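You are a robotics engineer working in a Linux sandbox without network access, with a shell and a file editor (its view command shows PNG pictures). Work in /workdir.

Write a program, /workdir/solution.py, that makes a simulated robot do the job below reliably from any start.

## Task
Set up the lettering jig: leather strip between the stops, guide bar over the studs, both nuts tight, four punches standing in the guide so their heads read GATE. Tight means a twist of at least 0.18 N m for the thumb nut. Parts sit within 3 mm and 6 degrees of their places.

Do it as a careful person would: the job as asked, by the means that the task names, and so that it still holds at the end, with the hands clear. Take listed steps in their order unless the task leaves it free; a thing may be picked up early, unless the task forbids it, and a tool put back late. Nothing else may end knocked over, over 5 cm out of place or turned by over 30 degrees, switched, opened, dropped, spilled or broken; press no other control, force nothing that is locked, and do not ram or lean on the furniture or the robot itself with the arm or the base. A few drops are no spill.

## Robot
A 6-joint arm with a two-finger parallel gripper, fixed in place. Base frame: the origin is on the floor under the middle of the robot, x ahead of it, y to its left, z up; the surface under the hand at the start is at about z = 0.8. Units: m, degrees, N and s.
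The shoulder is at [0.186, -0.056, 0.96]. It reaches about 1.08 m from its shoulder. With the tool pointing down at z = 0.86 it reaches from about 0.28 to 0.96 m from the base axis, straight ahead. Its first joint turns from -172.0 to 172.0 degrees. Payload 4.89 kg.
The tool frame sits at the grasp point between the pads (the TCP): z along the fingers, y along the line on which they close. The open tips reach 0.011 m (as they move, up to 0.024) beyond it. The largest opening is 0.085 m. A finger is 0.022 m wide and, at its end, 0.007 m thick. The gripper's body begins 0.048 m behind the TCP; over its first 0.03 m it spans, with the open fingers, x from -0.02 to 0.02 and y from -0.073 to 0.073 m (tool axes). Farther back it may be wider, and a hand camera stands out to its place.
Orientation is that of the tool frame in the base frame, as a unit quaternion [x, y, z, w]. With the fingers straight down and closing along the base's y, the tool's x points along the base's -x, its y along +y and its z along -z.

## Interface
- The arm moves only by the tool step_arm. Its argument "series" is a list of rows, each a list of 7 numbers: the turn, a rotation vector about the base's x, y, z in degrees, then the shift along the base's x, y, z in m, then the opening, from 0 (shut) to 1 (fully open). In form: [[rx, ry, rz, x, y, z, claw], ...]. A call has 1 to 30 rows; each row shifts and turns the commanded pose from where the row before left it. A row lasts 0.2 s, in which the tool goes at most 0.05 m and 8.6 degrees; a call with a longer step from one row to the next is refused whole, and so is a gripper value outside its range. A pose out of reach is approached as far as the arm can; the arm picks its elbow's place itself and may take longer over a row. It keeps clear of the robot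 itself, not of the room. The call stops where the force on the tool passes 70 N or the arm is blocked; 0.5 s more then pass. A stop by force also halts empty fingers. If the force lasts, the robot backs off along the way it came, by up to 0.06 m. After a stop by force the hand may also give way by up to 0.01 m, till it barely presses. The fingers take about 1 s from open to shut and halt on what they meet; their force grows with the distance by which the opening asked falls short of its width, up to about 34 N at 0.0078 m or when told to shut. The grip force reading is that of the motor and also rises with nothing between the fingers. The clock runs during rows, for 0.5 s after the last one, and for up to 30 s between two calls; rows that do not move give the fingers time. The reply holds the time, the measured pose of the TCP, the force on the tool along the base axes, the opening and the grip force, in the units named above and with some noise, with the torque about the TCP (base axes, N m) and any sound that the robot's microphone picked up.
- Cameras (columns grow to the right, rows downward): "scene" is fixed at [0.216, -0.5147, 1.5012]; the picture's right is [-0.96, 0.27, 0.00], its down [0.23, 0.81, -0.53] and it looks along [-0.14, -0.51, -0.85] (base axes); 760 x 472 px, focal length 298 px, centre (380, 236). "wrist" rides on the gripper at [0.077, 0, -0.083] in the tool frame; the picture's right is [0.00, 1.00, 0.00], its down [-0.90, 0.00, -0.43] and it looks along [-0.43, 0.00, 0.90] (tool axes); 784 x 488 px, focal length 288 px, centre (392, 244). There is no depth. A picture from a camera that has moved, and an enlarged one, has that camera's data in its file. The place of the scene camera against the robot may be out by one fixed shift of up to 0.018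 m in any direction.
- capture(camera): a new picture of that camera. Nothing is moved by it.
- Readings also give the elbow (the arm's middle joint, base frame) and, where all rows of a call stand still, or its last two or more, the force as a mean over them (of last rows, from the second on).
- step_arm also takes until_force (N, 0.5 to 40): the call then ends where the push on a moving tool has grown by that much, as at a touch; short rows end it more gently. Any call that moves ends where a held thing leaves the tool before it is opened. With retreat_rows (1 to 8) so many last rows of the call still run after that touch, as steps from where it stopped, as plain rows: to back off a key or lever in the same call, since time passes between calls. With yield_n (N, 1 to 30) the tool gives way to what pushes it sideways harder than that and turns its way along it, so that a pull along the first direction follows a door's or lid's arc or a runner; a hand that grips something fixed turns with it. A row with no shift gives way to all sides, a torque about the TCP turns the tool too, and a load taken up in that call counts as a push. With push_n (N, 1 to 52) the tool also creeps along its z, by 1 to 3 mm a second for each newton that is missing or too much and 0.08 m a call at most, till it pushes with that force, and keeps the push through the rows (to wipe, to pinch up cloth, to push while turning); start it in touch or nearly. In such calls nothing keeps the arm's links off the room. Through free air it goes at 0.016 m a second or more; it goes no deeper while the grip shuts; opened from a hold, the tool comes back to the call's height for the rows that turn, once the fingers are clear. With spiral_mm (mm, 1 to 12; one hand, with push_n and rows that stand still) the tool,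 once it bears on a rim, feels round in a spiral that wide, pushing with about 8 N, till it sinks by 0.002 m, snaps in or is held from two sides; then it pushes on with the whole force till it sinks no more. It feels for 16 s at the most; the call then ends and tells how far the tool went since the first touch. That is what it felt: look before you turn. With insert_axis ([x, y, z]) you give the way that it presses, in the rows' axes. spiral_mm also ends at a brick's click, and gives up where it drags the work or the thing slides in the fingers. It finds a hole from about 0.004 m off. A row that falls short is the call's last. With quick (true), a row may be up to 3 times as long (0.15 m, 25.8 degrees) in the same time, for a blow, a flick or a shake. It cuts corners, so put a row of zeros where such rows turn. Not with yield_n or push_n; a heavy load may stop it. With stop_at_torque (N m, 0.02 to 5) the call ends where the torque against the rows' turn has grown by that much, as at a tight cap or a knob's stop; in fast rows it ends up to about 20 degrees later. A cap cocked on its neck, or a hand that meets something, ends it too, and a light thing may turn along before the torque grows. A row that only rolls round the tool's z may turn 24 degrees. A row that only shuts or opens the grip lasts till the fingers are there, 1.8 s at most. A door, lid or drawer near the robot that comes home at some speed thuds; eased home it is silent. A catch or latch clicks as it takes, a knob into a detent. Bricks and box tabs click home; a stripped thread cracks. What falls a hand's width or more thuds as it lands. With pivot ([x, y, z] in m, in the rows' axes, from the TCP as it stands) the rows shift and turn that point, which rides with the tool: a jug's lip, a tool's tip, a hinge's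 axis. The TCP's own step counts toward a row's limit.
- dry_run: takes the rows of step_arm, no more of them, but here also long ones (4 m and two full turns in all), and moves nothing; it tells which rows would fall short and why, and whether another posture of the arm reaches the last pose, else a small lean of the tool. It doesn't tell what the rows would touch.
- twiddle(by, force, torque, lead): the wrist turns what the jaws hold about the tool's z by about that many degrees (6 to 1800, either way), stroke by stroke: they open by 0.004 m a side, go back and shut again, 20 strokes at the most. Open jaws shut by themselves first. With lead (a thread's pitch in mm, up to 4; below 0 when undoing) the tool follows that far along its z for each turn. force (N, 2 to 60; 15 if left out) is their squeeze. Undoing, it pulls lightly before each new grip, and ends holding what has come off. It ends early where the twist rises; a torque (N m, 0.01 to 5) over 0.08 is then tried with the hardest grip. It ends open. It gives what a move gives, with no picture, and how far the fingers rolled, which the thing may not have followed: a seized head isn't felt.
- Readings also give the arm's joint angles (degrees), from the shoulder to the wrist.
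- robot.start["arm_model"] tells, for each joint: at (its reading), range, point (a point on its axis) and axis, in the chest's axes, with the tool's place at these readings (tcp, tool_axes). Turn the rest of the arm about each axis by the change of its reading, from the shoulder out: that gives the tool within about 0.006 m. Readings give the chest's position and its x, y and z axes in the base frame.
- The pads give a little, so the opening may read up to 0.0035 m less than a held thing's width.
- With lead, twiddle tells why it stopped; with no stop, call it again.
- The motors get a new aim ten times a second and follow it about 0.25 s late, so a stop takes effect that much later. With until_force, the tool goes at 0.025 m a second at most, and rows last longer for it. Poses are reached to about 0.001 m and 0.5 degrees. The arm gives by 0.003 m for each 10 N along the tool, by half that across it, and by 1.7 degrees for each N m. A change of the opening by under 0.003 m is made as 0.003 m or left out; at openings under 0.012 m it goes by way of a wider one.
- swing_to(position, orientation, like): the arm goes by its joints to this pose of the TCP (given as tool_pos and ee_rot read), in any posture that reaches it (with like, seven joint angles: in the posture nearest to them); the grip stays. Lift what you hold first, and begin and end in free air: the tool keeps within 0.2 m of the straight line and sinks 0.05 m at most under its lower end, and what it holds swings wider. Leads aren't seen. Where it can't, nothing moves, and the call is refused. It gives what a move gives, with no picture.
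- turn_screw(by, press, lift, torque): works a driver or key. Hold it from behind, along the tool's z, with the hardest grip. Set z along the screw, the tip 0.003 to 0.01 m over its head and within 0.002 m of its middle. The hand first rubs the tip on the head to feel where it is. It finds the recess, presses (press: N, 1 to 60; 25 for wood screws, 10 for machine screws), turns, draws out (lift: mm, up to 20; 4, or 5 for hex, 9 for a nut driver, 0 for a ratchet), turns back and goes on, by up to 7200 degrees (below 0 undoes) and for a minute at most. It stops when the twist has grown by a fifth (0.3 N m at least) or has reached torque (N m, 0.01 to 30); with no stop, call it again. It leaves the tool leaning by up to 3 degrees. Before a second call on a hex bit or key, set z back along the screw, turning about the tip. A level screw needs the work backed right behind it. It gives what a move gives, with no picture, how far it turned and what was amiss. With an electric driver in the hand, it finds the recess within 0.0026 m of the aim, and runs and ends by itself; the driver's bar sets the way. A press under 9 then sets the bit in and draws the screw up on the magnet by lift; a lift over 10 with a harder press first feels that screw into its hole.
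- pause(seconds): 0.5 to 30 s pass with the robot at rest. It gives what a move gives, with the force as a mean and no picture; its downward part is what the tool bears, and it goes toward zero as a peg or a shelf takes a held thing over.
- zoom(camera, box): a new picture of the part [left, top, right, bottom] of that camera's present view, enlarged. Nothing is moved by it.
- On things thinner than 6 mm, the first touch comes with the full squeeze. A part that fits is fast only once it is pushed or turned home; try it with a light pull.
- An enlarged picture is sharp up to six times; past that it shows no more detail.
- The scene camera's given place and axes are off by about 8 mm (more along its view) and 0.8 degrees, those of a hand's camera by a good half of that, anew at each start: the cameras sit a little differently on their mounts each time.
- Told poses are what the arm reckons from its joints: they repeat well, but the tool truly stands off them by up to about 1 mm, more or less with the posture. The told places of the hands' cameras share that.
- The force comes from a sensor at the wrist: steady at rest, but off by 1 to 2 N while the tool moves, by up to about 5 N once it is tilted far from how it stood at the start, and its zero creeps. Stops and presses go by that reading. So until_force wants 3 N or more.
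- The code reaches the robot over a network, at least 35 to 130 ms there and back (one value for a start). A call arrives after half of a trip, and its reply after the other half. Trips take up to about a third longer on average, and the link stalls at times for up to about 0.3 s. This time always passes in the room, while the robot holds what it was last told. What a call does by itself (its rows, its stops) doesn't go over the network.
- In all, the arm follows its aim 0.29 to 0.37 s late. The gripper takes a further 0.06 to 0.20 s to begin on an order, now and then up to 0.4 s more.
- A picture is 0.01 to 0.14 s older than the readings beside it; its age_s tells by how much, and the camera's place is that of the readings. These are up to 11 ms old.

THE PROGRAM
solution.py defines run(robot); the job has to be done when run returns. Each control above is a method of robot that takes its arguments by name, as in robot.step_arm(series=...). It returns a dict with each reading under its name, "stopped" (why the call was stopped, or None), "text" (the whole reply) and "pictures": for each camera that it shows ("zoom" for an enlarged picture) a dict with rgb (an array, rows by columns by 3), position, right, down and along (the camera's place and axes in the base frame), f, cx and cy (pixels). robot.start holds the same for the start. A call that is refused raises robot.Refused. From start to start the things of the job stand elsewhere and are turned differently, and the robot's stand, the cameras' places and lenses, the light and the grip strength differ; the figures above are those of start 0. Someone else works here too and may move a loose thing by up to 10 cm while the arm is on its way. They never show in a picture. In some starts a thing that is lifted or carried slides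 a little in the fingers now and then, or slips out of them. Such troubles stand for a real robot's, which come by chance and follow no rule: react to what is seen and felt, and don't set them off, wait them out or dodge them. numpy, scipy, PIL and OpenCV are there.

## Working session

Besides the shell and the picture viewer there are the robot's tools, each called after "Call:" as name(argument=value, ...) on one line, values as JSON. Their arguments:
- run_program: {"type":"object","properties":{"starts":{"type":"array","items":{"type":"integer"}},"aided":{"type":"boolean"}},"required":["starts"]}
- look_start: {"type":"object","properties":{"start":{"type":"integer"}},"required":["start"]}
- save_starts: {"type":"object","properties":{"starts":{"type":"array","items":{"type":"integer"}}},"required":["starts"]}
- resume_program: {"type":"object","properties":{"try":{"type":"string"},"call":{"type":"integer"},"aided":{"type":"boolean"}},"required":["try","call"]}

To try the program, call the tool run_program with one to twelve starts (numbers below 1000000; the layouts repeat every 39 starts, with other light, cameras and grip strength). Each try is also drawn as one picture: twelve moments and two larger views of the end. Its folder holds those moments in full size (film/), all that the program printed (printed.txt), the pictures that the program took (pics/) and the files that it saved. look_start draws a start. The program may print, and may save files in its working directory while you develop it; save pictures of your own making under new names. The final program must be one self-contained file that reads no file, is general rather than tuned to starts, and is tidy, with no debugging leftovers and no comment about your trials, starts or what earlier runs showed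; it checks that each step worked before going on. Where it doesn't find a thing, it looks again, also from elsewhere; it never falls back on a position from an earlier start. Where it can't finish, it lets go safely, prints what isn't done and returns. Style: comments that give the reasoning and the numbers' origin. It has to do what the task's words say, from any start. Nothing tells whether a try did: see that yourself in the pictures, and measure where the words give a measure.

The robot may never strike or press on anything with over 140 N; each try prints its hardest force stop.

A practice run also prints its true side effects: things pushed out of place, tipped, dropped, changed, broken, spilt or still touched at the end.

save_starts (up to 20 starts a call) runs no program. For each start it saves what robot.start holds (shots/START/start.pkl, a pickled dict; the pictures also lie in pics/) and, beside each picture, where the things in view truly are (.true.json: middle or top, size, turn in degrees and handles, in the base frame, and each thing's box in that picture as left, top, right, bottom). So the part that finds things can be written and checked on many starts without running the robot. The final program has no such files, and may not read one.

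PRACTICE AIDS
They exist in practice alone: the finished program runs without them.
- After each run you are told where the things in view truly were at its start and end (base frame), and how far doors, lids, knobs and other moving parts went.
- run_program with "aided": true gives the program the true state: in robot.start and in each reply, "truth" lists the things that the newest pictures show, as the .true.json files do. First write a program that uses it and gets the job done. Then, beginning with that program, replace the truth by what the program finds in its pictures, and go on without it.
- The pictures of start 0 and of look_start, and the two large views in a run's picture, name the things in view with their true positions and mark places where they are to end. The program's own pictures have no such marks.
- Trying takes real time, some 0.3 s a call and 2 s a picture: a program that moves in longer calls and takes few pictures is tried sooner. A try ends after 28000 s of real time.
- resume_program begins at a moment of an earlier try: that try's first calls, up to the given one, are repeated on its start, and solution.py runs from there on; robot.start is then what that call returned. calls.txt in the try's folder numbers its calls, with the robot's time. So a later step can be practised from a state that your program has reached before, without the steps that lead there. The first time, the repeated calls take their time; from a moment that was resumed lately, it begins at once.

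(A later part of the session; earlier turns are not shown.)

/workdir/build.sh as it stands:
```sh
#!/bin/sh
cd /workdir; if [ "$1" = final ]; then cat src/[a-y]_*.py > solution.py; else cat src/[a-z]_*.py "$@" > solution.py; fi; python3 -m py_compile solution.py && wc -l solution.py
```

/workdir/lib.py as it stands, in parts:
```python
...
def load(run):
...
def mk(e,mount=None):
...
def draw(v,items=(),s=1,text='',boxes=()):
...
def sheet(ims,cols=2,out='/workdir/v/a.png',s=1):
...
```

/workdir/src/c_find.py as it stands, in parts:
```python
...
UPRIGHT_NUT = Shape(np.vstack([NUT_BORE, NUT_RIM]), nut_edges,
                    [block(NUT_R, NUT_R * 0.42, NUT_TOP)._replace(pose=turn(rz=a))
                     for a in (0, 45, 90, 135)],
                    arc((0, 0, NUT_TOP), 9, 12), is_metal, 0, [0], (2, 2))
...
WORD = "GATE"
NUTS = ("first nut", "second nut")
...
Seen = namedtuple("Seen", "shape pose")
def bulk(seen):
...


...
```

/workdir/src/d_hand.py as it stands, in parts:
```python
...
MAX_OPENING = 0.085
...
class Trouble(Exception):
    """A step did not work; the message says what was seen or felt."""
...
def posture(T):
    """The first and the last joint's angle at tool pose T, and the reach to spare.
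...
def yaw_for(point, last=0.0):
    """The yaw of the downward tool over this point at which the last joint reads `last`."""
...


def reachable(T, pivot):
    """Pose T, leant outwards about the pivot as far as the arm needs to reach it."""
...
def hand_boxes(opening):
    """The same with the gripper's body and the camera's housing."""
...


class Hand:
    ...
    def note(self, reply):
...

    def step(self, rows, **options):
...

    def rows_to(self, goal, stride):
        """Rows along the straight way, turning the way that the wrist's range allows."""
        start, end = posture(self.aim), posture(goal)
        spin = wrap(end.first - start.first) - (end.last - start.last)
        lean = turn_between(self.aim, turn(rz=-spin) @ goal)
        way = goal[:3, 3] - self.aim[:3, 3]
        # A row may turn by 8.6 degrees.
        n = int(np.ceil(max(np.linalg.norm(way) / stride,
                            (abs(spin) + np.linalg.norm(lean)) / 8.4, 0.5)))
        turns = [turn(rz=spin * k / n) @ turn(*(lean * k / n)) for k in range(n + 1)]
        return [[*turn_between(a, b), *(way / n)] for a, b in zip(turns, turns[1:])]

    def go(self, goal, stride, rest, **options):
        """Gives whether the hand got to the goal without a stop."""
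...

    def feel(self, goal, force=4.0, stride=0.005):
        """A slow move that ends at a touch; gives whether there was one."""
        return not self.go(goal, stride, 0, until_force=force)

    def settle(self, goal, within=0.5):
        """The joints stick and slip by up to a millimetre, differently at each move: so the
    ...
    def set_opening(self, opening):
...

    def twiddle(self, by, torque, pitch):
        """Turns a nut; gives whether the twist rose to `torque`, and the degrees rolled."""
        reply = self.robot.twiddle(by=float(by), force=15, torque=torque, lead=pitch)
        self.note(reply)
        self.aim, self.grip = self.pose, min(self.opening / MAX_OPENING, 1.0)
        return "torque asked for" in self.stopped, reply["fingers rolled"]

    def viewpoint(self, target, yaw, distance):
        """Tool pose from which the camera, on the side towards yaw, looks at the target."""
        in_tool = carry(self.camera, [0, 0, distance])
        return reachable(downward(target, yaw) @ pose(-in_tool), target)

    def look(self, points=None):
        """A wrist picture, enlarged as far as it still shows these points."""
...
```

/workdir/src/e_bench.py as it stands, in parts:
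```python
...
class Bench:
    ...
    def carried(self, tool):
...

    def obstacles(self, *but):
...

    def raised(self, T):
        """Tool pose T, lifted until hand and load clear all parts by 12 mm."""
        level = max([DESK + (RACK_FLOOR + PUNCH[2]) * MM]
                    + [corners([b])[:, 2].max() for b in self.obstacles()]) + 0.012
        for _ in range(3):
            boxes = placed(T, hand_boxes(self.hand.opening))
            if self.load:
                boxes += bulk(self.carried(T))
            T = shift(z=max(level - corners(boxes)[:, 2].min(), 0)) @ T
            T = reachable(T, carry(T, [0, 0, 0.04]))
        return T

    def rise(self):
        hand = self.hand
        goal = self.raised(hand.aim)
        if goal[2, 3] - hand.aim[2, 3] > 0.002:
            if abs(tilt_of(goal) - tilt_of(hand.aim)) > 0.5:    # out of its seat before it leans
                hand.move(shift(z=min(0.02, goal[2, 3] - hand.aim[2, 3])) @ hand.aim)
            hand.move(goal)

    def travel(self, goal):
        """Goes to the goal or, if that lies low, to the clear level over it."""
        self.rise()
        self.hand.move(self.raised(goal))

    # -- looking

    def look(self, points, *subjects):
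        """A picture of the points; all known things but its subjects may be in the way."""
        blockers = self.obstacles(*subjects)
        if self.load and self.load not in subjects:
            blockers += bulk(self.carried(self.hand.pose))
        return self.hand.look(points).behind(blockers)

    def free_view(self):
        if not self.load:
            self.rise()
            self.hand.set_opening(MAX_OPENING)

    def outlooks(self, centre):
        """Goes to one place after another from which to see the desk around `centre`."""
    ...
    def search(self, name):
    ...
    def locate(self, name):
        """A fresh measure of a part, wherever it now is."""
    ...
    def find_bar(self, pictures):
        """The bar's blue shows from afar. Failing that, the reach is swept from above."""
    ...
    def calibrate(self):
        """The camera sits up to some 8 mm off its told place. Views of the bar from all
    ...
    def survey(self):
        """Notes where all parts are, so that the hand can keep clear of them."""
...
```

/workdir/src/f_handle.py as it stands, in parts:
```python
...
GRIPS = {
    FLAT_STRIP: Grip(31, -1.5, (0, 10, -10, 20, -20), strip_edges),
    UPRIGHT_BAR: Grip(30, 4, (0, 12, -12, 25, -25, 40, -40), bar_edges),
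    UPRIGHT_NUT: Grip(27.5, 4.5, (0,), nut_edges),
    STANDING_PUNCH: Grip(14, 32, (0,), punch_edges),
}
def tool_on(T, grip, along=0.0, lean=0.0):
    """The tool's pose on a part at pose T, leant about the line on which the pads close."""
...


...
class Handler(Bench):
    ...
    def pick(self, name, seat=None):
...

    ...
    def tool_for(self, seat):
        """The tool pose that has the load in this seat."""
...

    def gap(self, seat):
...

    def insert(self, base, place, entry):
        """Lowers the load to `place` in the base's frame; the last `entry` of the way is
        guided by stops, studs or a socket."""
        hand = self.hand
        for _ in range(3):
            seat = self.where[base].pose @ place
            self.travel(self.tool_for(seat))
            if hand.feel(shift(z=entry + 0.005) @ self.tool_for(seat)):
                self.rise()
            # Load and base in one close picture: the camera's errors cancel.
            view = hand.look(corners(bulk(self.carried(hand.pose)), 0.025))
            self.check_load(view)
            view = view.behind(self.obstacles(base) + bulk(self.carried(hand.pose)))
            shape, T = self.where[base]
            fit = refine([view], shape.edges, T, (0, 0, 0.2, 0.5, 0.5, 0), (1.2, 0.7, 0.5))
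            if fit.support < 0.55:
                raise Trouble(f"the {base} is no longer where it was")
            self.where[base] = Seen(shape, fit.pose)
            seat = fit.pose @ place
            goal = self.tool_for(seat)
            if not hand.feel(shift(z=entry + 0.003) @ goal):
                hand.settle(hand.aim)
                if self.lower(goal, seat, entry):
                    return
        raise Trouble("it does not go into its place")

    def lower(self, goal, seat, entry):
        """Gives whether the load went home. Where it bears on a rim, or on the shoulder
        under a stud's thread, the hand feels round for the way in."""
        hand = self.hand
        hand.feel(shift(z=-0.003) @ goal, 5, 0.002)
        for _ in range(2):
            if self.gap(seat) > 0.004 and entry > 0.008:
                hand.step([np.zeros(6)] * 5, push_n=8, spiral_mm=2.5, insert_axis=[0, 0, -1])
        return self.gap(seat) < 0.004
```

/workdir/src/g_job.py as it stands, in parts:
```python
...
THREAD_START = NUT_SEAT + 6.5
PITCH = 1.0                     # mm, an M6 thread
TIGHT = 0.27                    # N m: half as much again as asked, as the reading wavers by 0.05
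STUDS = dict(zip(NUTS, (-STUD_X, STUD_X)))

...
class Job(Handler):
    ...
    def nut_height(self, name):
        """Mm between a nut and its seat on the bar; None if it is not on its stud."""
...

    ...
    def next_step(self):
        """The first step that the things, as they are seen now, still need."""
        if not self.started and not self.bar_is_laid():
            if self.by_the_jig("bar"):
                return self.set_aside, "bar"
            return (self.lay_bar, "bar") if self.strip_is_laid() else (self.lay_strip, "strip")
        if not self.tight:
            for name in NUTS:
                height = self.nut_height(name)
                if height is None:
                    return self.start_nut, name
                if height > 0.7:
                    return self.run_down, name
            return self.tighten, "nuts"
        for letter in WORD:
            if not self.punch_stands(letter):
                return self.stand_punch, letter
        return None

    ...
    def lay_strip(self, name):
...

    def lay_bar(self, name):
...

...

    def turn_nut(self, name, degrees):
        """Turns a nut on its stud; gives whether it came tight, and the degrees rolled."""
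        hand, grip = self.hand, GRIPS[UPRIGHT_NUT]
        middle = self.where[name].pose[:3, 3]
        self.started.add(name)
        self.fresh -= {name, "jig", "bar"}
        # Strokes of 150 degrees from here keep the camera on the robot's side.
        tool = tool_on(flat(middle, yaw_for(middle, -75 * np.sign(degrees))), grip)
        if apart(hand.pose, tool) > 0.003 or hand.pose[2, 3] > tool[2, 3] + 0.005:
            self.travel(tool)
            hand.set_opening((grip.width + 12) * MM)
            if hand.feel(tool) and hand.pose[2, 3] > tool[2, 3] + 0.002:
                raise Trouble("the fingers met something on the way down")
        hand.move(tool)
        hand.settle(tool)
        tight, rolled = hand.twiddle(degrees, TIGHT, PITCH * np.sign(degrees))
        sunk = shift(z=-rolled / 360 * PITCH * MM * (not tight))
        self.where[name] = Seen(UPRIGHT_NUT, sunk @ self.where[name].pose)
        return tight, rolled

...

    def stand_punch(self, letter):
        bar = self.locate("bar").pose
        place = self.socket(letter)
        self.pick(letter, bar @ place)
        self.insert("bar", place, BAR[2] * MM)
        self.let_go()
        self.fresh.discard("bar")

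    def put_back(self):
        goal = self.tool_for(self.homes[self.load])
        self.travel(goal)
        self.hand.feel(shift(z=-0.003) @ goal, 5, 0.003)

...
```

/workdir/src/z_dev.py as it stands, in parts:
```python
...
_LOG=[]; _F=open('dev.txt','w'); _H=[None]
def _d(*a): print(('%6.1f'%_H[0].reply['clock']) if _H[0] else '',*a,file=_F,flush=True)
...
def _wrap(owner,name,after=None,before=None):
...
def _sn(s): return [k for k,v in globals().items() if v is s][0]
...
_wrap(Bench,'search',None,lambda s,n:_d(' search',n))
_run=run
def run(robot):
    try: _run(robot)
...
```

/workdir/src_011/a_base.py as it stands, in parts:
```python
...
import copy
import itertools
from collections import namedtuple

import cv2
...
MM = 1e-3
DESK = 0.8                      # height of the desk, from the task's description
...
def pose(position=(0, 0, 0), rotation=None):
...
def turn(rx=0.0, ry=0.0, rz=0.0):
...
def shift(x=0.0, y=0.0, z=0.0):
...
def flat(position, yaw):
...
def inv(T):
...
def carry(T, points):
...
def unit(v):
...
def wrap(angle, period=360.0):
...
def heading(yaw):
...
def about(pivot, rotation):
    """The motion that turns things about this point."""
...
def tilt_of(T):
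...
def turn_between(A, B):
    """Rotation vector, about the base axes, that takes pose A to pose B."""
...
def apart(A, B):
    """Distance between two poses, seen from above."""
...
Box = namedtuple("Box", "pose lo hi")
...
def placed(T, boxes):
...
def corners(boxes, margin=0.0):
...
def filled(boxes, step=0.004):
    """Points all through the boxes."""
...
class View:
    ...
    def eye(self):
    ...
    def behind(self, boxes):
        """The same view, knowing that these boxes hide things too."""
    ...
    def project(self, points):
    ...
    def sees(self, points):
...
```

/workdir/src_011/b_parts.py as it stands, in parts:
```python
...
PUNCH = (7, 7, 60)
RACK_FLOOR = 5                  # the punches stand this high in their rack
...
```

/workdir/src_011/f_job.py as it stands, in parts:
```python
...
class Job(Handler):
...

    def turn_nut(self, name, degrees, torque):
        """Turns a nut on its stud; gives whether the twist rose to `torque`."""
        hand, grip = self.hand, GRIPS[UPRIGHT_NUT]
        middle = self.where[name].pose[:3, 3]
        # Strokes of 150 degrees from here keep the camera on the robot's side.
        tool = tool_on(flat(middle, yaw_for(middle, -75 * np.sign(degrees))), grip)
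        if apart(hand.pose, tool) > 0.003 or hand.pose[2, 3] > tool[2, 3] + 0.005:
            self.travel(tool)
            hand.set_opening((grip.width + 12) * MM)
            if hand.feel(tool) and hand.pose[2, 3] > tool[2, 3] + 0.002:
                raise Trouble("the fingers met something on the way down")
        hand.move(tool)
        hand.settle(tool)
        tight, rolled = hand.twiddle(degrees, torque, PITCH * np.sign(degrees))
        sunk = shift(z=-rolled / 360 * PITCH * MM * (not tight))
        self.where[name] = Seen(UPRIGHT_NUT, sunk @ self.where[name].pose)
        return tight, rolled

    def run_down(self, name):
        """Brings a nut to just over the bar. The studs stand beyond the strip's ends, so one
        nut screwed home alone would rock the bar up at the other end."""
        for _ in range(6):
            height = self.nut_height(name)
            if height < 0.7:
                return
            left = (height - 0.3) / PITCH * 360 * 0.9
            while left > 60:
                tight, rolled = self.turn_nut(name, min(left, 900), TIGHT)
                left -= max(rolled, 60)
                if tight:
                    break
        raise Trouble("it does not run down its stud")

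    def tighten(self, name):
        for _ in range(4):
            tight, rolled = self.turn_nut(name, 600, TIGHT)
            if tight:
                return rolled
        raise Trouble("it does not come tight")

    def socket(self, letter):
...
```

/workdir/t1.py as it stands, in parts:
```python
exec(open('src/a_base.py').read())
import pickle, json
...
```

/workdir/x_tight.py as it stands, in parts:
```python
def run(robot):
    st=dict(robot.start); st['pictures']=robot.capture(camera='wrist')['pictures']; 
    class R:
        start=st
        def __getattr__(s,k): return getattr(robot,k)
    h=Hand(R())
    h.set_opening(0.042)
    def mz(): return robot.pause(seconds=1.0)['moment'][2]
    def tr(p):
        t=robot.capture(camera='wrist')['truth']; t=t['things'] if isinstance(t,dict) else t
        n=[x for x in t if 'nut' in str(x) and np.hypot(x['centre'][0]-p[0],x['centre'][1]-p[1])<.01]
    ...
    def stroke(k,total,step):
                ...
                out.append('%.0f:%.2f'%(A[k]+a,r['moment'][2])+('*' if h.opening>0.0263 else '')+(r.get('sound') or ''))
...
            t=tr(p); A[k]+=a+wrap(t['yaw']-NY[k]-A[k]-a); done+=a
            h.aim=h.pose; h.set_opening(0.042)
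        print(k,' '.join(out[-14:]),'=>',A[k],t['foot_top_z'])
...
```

Call:
resume_program(try="012_start40", call=246, aided=true)

```text
start 40: the program ran to its end; ended at 1025 s after 208 calls; force stops 0; side effects: none; picture: runs/016_start40/film.png
truly, at the start (base frame, m): lettering jig middle [0.537, -0.564, 0.826], turned 169.0 degrees; leather strip middle [0.356, -0.421, 0.812], turned -90.0 degrees; guide bar middle [0.597, -0.426, 0.809], turned -13.0 degrees; letter punch middle [0.719, -0.584, 0.835], turned 162.0 degrees; letter punch middle [0.733, -0.538, 0.835], turned 162.0 degrees; letter punch middle [0.764, -0.598, 0.835], turned 162.0 degrees; letter punch middle [0.779, -0.552, 0.835], turned 162.0 degrees; thumb nut middle [0.393, -0.518, 0.808], turned 2.0 degrees; thumb nut middle [0.344, -0.518, 0.808], turned -15.0 degrees
truly, at the end (base frame, m): lettering jig middle [0.537, -0.563, 0.826], turned 169.0 degrees; leather strip middle [0.538, -0.563, 0.817], turned -11.0 degrees; guide bar middle [0.537, -0.563, 0.828], turned -11.0 degrees; letter punch middle [0.719, -0.584, 0.835], turned 162.0 degrees; thumb nut middle [0.61, -0.578, 0.845], turned 42.0 degrees; thumb nut middle [0.465, -0.549, 0.845], turned -24.0 degrees; punch rack middle [0.749, -0.568, 0.81], turned 162.0 degrees; pencil middle [0.546, -0.805, 0.895], turned -11.0 degrees; pencil middle [0.59, -0.814, 0.895], turned -11.0 degrees; pencil stand middle [0.59, -0.814, 0.825], turned 169.0 degrees; pencil middle [0.634, -0.822, 0.895], turned -11.0 degrees; laminating pouch middle [0.856, -0.601, 0.8], turned 169.0 degrees; leather key fob middle [0.453, -0.787, 0.802], turned 169.0 degrees; leather key fob middle [0.394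, -0.775, 0.802], turned 169.0 degrees; wooden rest middle [0.356, -0.421, 0.805], turned -90.0 degrees; leather key fob middle [0.335, -0.764, 0.802], turned 169.0 degrees
2 30:-0.08 60:-0.17 90:-0.10 120:-0.11 150:-0.10 180:-0.11 210:-0.12 240:-0.06 269:-0.06 299:-0.04 329:-0.06 359:-0.04 389:-0.05 419:-0.03 449:-0.05 479:-0.06 => 479.0 [0.838, 0.854]
1 20:-0.17 40:-0.10 60:-0.08 80:-0.07 100:-0.05 120:-0.04 140:-0.05 160:-0.06 180:-0.03 200:-0.06 220:-0.05 240:-0.05 260:-0.02 280:-0.03 300:-0.03 320:-0.04 340:-0.03 360:-0.03 => 360.0 [0.837, 0.853]
2 459:-0.01 439:-0.02 419:-0.01 399:-0.03 379:-0.02 359:-0.01 339:0.01 319:0.00 299:0.00 279:0.01 259:0.02 239:0.02 219:-0.02 199:-0.03 179:-0.01 159:-0.01 139:0.01 119:0.02 99:0.01 79:0.00 59:-0.01 39:0.01 19:-0.01 -1:0.27 -20:0.18* -40:-0.01 -60:0.27* => 0.0 [0.837, 0.853]
1 350:0.01 340:0.01 330:0.00 320:0.01 310:0.01 300:0.00 290:0.01 280:0.01 270:-0.01 260:0.00 250:0.00 240:0.00 230:0.00 220:0.02 210:0.01 200:0.01 190:0.02 180:0.01 170:0.03 160:0.03 150:0.04 140:0.02 130:0.01 120:0.06 110:0.07 100:0.09 90:0.15 80:0.16 70:0.26 60:0.39 50:0.38* => 57.0 [0.837, 0.853]
1 60:-0.37 63:-0.32 66:-0.26 69:-0.32 72:-0.31 75:-0.15 78:-0.20 81:-0.12 84:-0.24 87:-0.15 => 85.0 [0.837, 0.853]
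2 3:-0.06 6:-0.08 9:-0.09 12:-0.07 15:-0.07 18:-0.07 21:-0.07 24:-0.06 27:-0.06 30:-0.07 => 30.0 [0.837, 0.853]
```

```bash
cd /workdir && python3 - <<'EOF'
s=open('x_tight.py').read()
s=s[:s.index("    stroke(2,480,30)")]+'''    stroke(2,1260,60); stroke(1,60,10); stroke(1,-500,10); stroke(1,400,40); stroke(2,-1200,60); stroke(2,-400,20)
'''
s=s.replace("if h.opening>0.0263 and abs(r['moment'][2])>0.25: stop=True; break","if h.opening>0.0263 or r['moment'][2]>0.25: stop=True; break")
s=s.replace("print(k,' '.join(out),","print(k,' '.join(out[-14:]),")
open('x_tight.py','w').write(s)
EOF
./build.sh x_tight.py
```

```text
1586 solution.py
```

Call:
resume_program(try="012_start40", call=246, aided=true)

```text
start 40: the program ran to its end; ended at 1036 s after 208 calls; force stops 0; side effects: none; picture: runs/017_start40/film.png
truly, at the start (base frame, m): lettering jig middle [0.537, -0.564, 0.826], turned 169.0 degrees; leather strip middle [0.356, -0.421, 0.812], turned -90.0 degrees; guide bar middle [0.597, -0.426, 0.809], turned -13.0 degrees; letter punch middle [0.719, -0.584, 0.835], turned 162.0 degrees; letter punch middle [0.733, -0.538, 0.835], turned 162.0 degrees; letter punch middle [0.764, -0.598, 0.835], turned 162.0 degrees; letter punch middle [0.779, -0.552, 0.835], turned 162.0 degrees; thumb nut middle [0.393, -0.518, 0.808], turned 2.0 degrees; thumb nut middle [0.344, -0.518, 0.808], turned -15.0 degrees
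truly, at the end (base frame, m): lettering jig middle [0.537, -0.564, 0.826], turned 169.0 degrees; leather strip middle [0.538, -0.563, 0.817], turned -11.0 degrees; guide bar middle [0.537, -0.563, 0.828], turned -11.0 degrees; letter punch middle [0.719, -0.584, 0.835], turned 162.0 degrees; letter punch middle [0.733, -0.538, 0.835], turned 162.0 degrees; letter punch middle [0.764, -0.598, 0.835], turned 162.0 degrees; thumb nut middle [0.61, -0.578, 0.844], turned -66.0 degrees; thumb nut middle [0.465, -0.549, 0.845], turned -173.0 degrees; punch rack middle [0.749, -0.568, 0.81], turned 162.0 degrees; pencil middle [0.546, -0.805, 0.895], turned -11.0 degrees; pencil middle [0.59, -0.814, 0.895], turned -11.0 degrees; pencil stand middle [0.59, -0.814, 0.825], turned 169.0 degrees; pencil middle [0.634, -0.822, 0.895], turned -11.0 degrees; laminating pouch middle [0.856, -0.601, 0.8], turned 169.0 degrees; leather key fob middle [0.453, -0.787, 0.802], turned 169.0 degrees; leather key fob middle [0.394, -0.775, 0.802], turned 169.0 degrees
2 480:-0.03 540:-0.03 600:-0.06 660:-0.04 720:-0.05 780:-0.03 840:-0.07 900:-0.05 960:-0.05 1020:-0.03 1080:-0.02 1140:-0.02 1200:-0.05 1260:-0.03 => 1260.0 [0.84, 0.856]
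1 10:-0.04* => 25.0 [0.836, 0.852]
1 15:0.01 5:0.02 -5:0.02 -15:0.00 -25:0.02 -35:0.03 -45:0.05 -55:0.06 -65:0.09 -75:0.07 -85:0.17 -95:0.13 -105:0.27 => -103.0 [0.836, 0.852]
1 -63:-0.05 -23:-0.06 17:-0.05 57:-0.05 97:-0.06 137:-0.07 176:-0.02 216:-0.04 256:-0.03 296:-0.02 => 296.0 [0.837, 0.853]
2 840:0.00 780:0.01 720:0.00 660:-0.01 600:-0.02 540:0.01 480:-0.02 420:-0.02 360:0.00 300:0.00 240:-0.01 180:0.01 120:-0.01 60:-0.01 => 60.0 [0.837, 0.853]
2 40:0.00 20:0.01 0:0.03 -20:0.04 -40:0.08 -60:0.15 -80:0.26 => -78.0 [0.836, 0.853]
```

```bash
cd /workdir && python3 - <<'EOF'
from lib import *
ims=[]
for run,i in (('012_start40',19),('012_start40',22),('012_start40',31),('012_start41',33),('012_start42',21),('012_start40',68)):
    L,_=load(run); v=mk(L[i]); best={}
    for f in L[i]['fits']:
        if f[0] not in best or f[3]>best[f[0]][3]: best[f[0]]=f
    im=draw(v,text=f"{run} {i}")
    for k,f in enumerate(best.values()):
        w=v.behind([Box(*b) for b in f[4]]); e=globals()[f[0]](carry(inv(f[2]),v.eye)/MM); W=carry(f[2],e[:,:3]*MM); W=W[w.sees(W)]
        for a in v.project(W): cv2.circle(im,(int(round(a[0])),int(round(a[1]))),1,[(255,0,0),(0,255,0)][k%2],-1)
    ims.append(im)
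sheet(ims,2,s=0.85)
EOF
```

```text
(no output)
```

View /workdir/v/a.png

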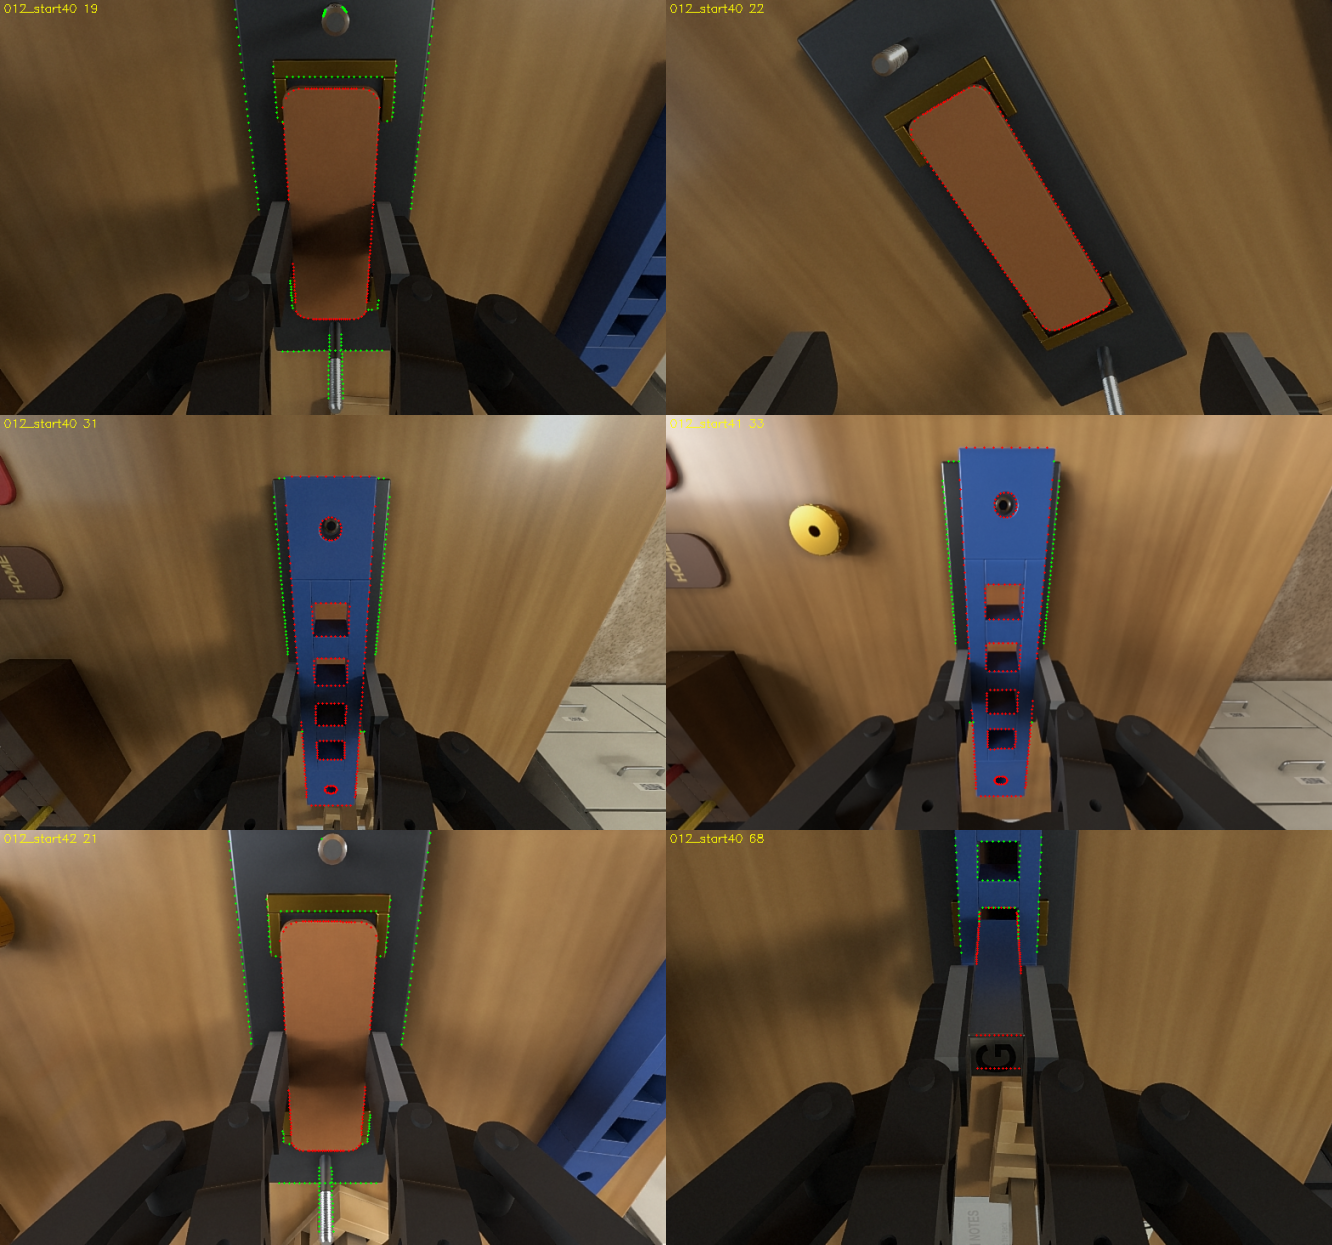

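```bash
cd /workdir && python3 - <<'EOF'
p='src/d_hand.py'; s=open(p).read()
old=s[s.index('    def rows_to(self'):s.index('    def feel(self')]
new='''    def way_to(self, goal, stride):
        """Poses along the straight way, turning the way that the wrist's range allows."""
        start, end = posture(self.aim), posture(goal)
        spin = wrap(end.first - start.first) - (end.last - start.last)
        lean = turn_between(self.aim, turn(rz=-spin) @ goal)
        way = goal[:3, 3] - self.aim[:3, 3]
        # A row may turn by 8.6 degrees.
        n = int(np.ceil(max(np.linalg.norm(way) / stride,
                            (abs(spin) + np.linalg.norm(lean)) / 8.4, 0.5)))
        return [pose(way * k / n) @ about(self.aim[:3, 3], turn(rz=spin * k / n)
                                          @ turn(*(lean * k / n))) @ self.aim
                for k in range(1, n + 1)]

    def follow(self, way, **options):
        """Goes through the poses, one a row; gives whether it got there without a stop."""
        rows = [[*turn_between(a, b), *(b - a)[:3, 3]] for a, b in zip([self.aim] + way, way)]
        for k in range(0, len(rows), 30):
            self.step(rows[k:k + 30], **options)
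            if self.stopped:
                return False
        self.aim = way[-1]
        return True

    def fly(self, way):
        """A way through free air; the still row at its end lets the arm catch up."""
        if not self.follow(way + way[-1:]):
            raise Trouble(f"the arm was stopped ({self.stopped})")

    def move(self, goal, stride=0.035):
        self.fly(self.way_to(goal, stride))

'''
s=s.replace(old,new)
s=s.replace("return not self.go(goal, stride, 0, until_force=force)","return not self.follow(self.way_to(goal, stride), until_force=force)")
old=s[s.index('    def twiddle(self'):s.index('    def viewpoint')]
new='''    def twiddle(self, by, torque, pitch):
        """Turns a nut; gives the twist that stopped it (0 if none did) and the degrees rolled."""
        reply = self.robot.twiddle(by=float(by), force=15, torque=torque, lead=pitch)
        self.note(reply)
        self.aim, self.grip = self.pose, min(self.opening / MAX_OPENING, 1.0)
        if "hold nothing" in self.stopped:
            raise Trouble("there is no nut between the fingers")
        short = re.search(r"at about ([\\d.]+) N m", self.stopped)
        twist = float(short[1]) if short else torque * ("twist" in self.stopped)
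        return twist, abs(reply["fingers rolled"])

'''
s=s.replace(old,new)
open(p,'w').write(s)

p='src/a_base.py'; s=open(p).read()
s=s.replace("import itertools\n","import itertools\nimport re\n")
open(p,'w').write(s)

p='src/e_bench.py'; s=open(p).read()
old=s[s.index('    def raised(self'):s.index('    # -- looking')]
new='''    def raised(self, T):
        """Tool pose T, lifted until the hand clears all parts by 12 mm."""
        level = max([DESK + (RACK_FLOOR + PUNCH[2]) * MM]
                    + [corners([b])[:, 2].max() for b in self.obstacles()]) + 0.012
        for _ in range(3):
            lowest = corners(placed(T, hand_boxes(self.hand.opening)))[:, 2].min()
            T = shift(z=max(level - lowest, 0)) @ T
            T = reachable(T, carry(T, [0, 0, 0.04]))
        return T

    def rise(self):
        hand = self.hand
        goal = self.raised(hand.aim)
        if goal[2, 3] - hand.aim[2, 3] > 0.002:
            if abs(tilt_of(goal) - tilt_of(hand.aim)) > 0.5:    # clear of the part before it leans
                hand.move(shift(z=min(0.02, goal[2, 3] - hand.aim[2, 3])) @ hand.aim)
            hand.move(goal)

    def travel(self, goal):
        """Takes the empty hand to the goal or, if that lies low, to the clear level over it."""
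        self.rise()
        self.hand.move(self.raised(goal))

    def ferry(self, goal):
        """Takes the load to just over the goal. It goes slowly and no higher than it has to,
        so that it comes to no harm and stays near if it slips."""
        hand, cell = self.hand, 0.004
        # Unknown things between the parts are flat; the highest is the strip's 10 mm rest.
        ground = np.full((701, 701), DESK + 0.012, np.float32)
        tops = filled(self.obstacles(), 0.003)
        np.maximum.at(ground, tuple(np.rint(tops[:, :2].T / cell).astype(int) + 350), tops[:, 2])
        ground = cv2.dilate(ground, cv2.getStructuringElement(cv2.MORPH_ELLIPSE, (7, 7)))
        body = filled(hand_boxes(hand.opening) + bulk(self.carried(np.eye(4))), 0.008)
        way = [hand.aim] + hand.way_to(goal, 0.014)
        levels = []
        for T in way:
            points = carry(T, body)
            under = ground[tuple(np.rint(points[:, :2].T / cell).astype(int) + 350)]
            levels.append(T[2, 3] + (under + 0.008 - points[:, 2]).max())
        # The arm cuts corners: it is up a row early, and climbs by 15 mm a row at the most.
        rows = np.arange(len(way))
        levels = (levels - 0.015 * np.maximum(np.abs(rows - rows[:, None]) - 1, 0)).max(1)
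        way = [reachable(shift(z=level - T[2, 3]) @ T, T[:3, 3]) for T, level in zip(way, levels)]
        hand.fly(hand.way_to(way[0], 0.012) + way)

'''
s=s.replace(old,new)
s=s.replace('''        if not self.load:
            self.rise()
            self.hand.set_opening(MAX_OPENING)
''','''        self.rise()
        self.hand.set_opening(MAX_OPENING)
''')
open(p,'w').write(s)

p='src/f_handle.py'; s=open(p).read()
s=s.replace('''            self.travel(self.tool_for(seat))
            if hand.feel(shift(z=entry + 0.005) @ self.tool_for(seat)):
                self.rise()
''','''            self.ferry(self.tool_for(seat))
            if hand.feel(shift(z=entry + 0.005) @ self.tool_for(seat)):
                hand.move(shift(z=0.008) @ hand.aim)
''')
s=s.replace("if fit.support < 0.55:","if fit.support < 0.4:      # little of it shows past the load")
old=s[s.index('    def lower(self'):]
new='''    def lower(self, goal, seat, entry):
        """Gives whether the load went home. One that only rubs goes on under a firmer push.
        Where it bears on a rim, or on the shoulder under a stud's thread, the hand feels
        round for the way in."""
        hand = self.hand
        hand.feel(shift(z=-0.003) @ goal, 5, 0.002)
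        if self.gap(seat) > 0.004:
            hand.feel(shift(z=-0.003 - self.gap(seat)) @ hand.aim, 10, 0.002)
        if self.gap(seat) > 0.004 and entry > 0.008:
            hand.step([np.zeros(6)] * 5, push_n=8, spiral_mm=2.5, insert_axis=[0, 0, -1])
        return self.gap(seat) < 0.004
'''
s=s.replace(old,new)
open(p,'w').write(s)

p='src/g_job.py'; s=open(p).read()
s=s.replace('''PITCH = 1.0                     # mm, an M6 thread
TIGHT = 0.27                    # N m: half as much again as asked, as the reading wavers by 0.05
''','''PITCH = 1.1                     # mm, as the nuts sink
SNUG = 0.08                     # N m; a free nut runs at 0.03
TIGHT = 0.30                    # N m, well over the 0.18 asked, as the reading wavers by 0.05
''')
s=s.replace("if height > 0.7:","if height > 2.0:")
old=s[s.index('    def turn_nut(self'):s.index('    def stand_punch')]
new='''    def turn_nut(self, name, degrees, torque):
        """Turns a nut on its stud; gives the twist that stopped it and the degrees rolled."""
        hand, grip = self.hand, GRIPS[UPRIGHT_NUT]
        middle = self.where[name].pose[:3, 3]
        self.started.add(name)
        self.fresh -= {name, "jig", "bar"}
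        # Strokes of 150 degrees from here keep the camera on the robot's side.
        tool = tool_on(flat(middle, yaw_for(middle, -75 * np.sign(degrees))), grip)
        if apart(hand.pose, tool) > 0.003 or hand.pose[2, 3] > tool[2, 3] + 0.005:
            self.travel(tool)
            hand.set_opening((grip.width + 12) * MM)
            if hand.feel(tool) and hand.pose[2, 3] > tool[2, 3] + 0.002:
                raise Trouble("the fingers met something on the way down")
        hand.move(tool)
        hand.settle(tool)
        twist, rolled = hand.twiddle(degrees, torque, PITCH * np.sign(degrees))
        if twist <= SNUG:       # on a tight nut the pads slip round
            sunk = np.sign(degrees) * rolled / 360 * PITCH * MM
            self.where[name] = Seen(UPRIGHT_NUT, shift(z=-sunk) @ self.where[name].pose)
        return twist, rolled

    def run_down(self, name):
        """Brings a nut to about a millimetre over the bar. The studs stand beyond the strip's
        ends, so one nut screwed home alone would rock the bar up at the other end."""
        left = (self.nut_height(name) - 1.3) / PITCH * 360
        while left > 30:
            twist, rolled = self.turn_nut(name, min(left, 900), TIGHT)
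            if twist:
                raise Trouble(f"the {name} sticks on its way down")
            left -= max(rolled, 60)

    def screw_to(self, name, torque):
        for _ in range(4):
            twist, _ = self.turn_nut(name, 720, torque)
            if twist >= min(torque, 0.23):
                return
        raise Trouble(f"the {name} does not come tight")

    def tighten(self, _):
        """The first nut to bear rocks the bar until the other stops it, and so ends too low
        by a sixth of that one's gap (their levers are 21 and 127 mm). Eased off by that
        much, it lets the other come down on a level bar; then both clamp alike."""
        first, second = NUTS
        self.screw_to(second, SNUG)
        self.turn_nut(second, -150, TIGHT)
        self.screw_to(first, SNUG)
        for name in (second, first) * 2:
            self.screw_to(name, TIGHT)
        self.tight = True

'''
s=s.replace(old,new)
s=s.replace('''        goal = self.tool_for(self.homes[self.load])
        self.travel(goal)''','''        goal = self.tool_for(self.homes[self.load])
        self.ferry(goal)''')
open(p,'w').write(s)

p='src/z_dev.py'; s=open(p).read()
s=s.replace("_run=run\n",'''def _loosetest(_,self,*a):
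    h=self.hand
    for name in NUTS:
        mid=self.locate(name).pose[:3,3]; tool=tool_on(flat(mid,yaw_for(mid)),GRIPS[UPRIGHT_NUT])
        self.travel(tool); h.set_opening(.04); h.feel(tool); h.settle(tool); h.set_opening(0); out=[]
        for k in range(12):
            h.step([[0,0,4,0,0,0],[0]*6]); out.append('%.2f/%.0f'%(-h.reply['moment'][2],h.opening*1e4-260))
            if h.reply['moment'][2]<-0.25: break
        _d('  LOOSEN',name,'%.2f'%((mid[2]-0.837)*1e3),' '.join(out)); h.aim=h.pose; h.set_opening(.04)
        self.screw_to(name,TIGHT)
LOOSETEST=0
if LOOSETEST: _wrap(Job,'tighten',_loosetest)
_run=run
''')
open(p,'w').write(s)
EOF
cat > x_drop.py <<'EOF'

def _run(robot):
    job=Job(robot); h=job.hand
    job.find_bar(robot.start['pictures']); job.calibrate(); job.survey()
    rng=np.random.default_rng(int(abs(job.where['bar'].pose[0,3])*1e4)%1000)
    rack=np.mean([job.where[l].pose[:3,3] for l in WORD if l in job.where],0)
    names=list(NUTS)+list(WORD)
    if rng.random()<0.5: job.lay_strip('strip'); job.locate('jig'); job.lay_bar('bar'); job.locate('bar')
    else: names=['strip','bar']+names
    for name in names:
        try:
            job.locate('jig'); job.pick(name); jig=job.where['jig'].pose
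            u=rng.random(); p0=job.where[name].pose[:3,3]
            if u<0.45: p=carry(jig,[rng.uniform(-.09,.09),rng.uniform(-.04,.04),0])
            elif u<0.7 and name in WORD: p=p0+[*rng.uniform(-.015,.015,2),0]
            else: p=p0+(jig[:3,3]-p0)*rng.uniform(.15,.5)
            goal=shift(*(p-p0)[:2])@h.aim
            job.ferry(goal); up=shift(z=rng.uniform(0.005,.03))@h.aim
            if name in NUTS or name=='bar':
                ax=unit(np.cross([0,0,1],up[:3,3]*[1,1,0])) if name in NUTS else up[:3,0]
                up=about(up[:3,3],turn(*(-ax*rng.uniform(25,50))))@shift(z=.03)@up
            h.move(up); h.set_opening(0.085); job.load=None; del job.where[name]; robot.pause(seconds=1.5)
        except Trouble as t:
            _d('trouble',t); p=h.pose[:3,3]; job.load=None; job.where.pop(name,None)
        job.fresh.clear(); job.free_view(); c=np.array([p[0],p[1],DESK+.015]); ids=[]
        for last in (-100,0,100):
            job.travel(h.viewpoint(c,yaw_for(c,last),0.30))
            v=job.look(c+0.11*np.array([heading(a) for a in range(0,360,30)])); ids.append(v.idx)
        _LOG[ids[0]]['drop']=(name,c,ids,{k:(_sn(s.shape),s.pose) for k,s in job.where.items()})
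        _d('DROP',name,c,ids)
EOF
./build.sh x_drop.py
```

```text
1644 solution.py
```

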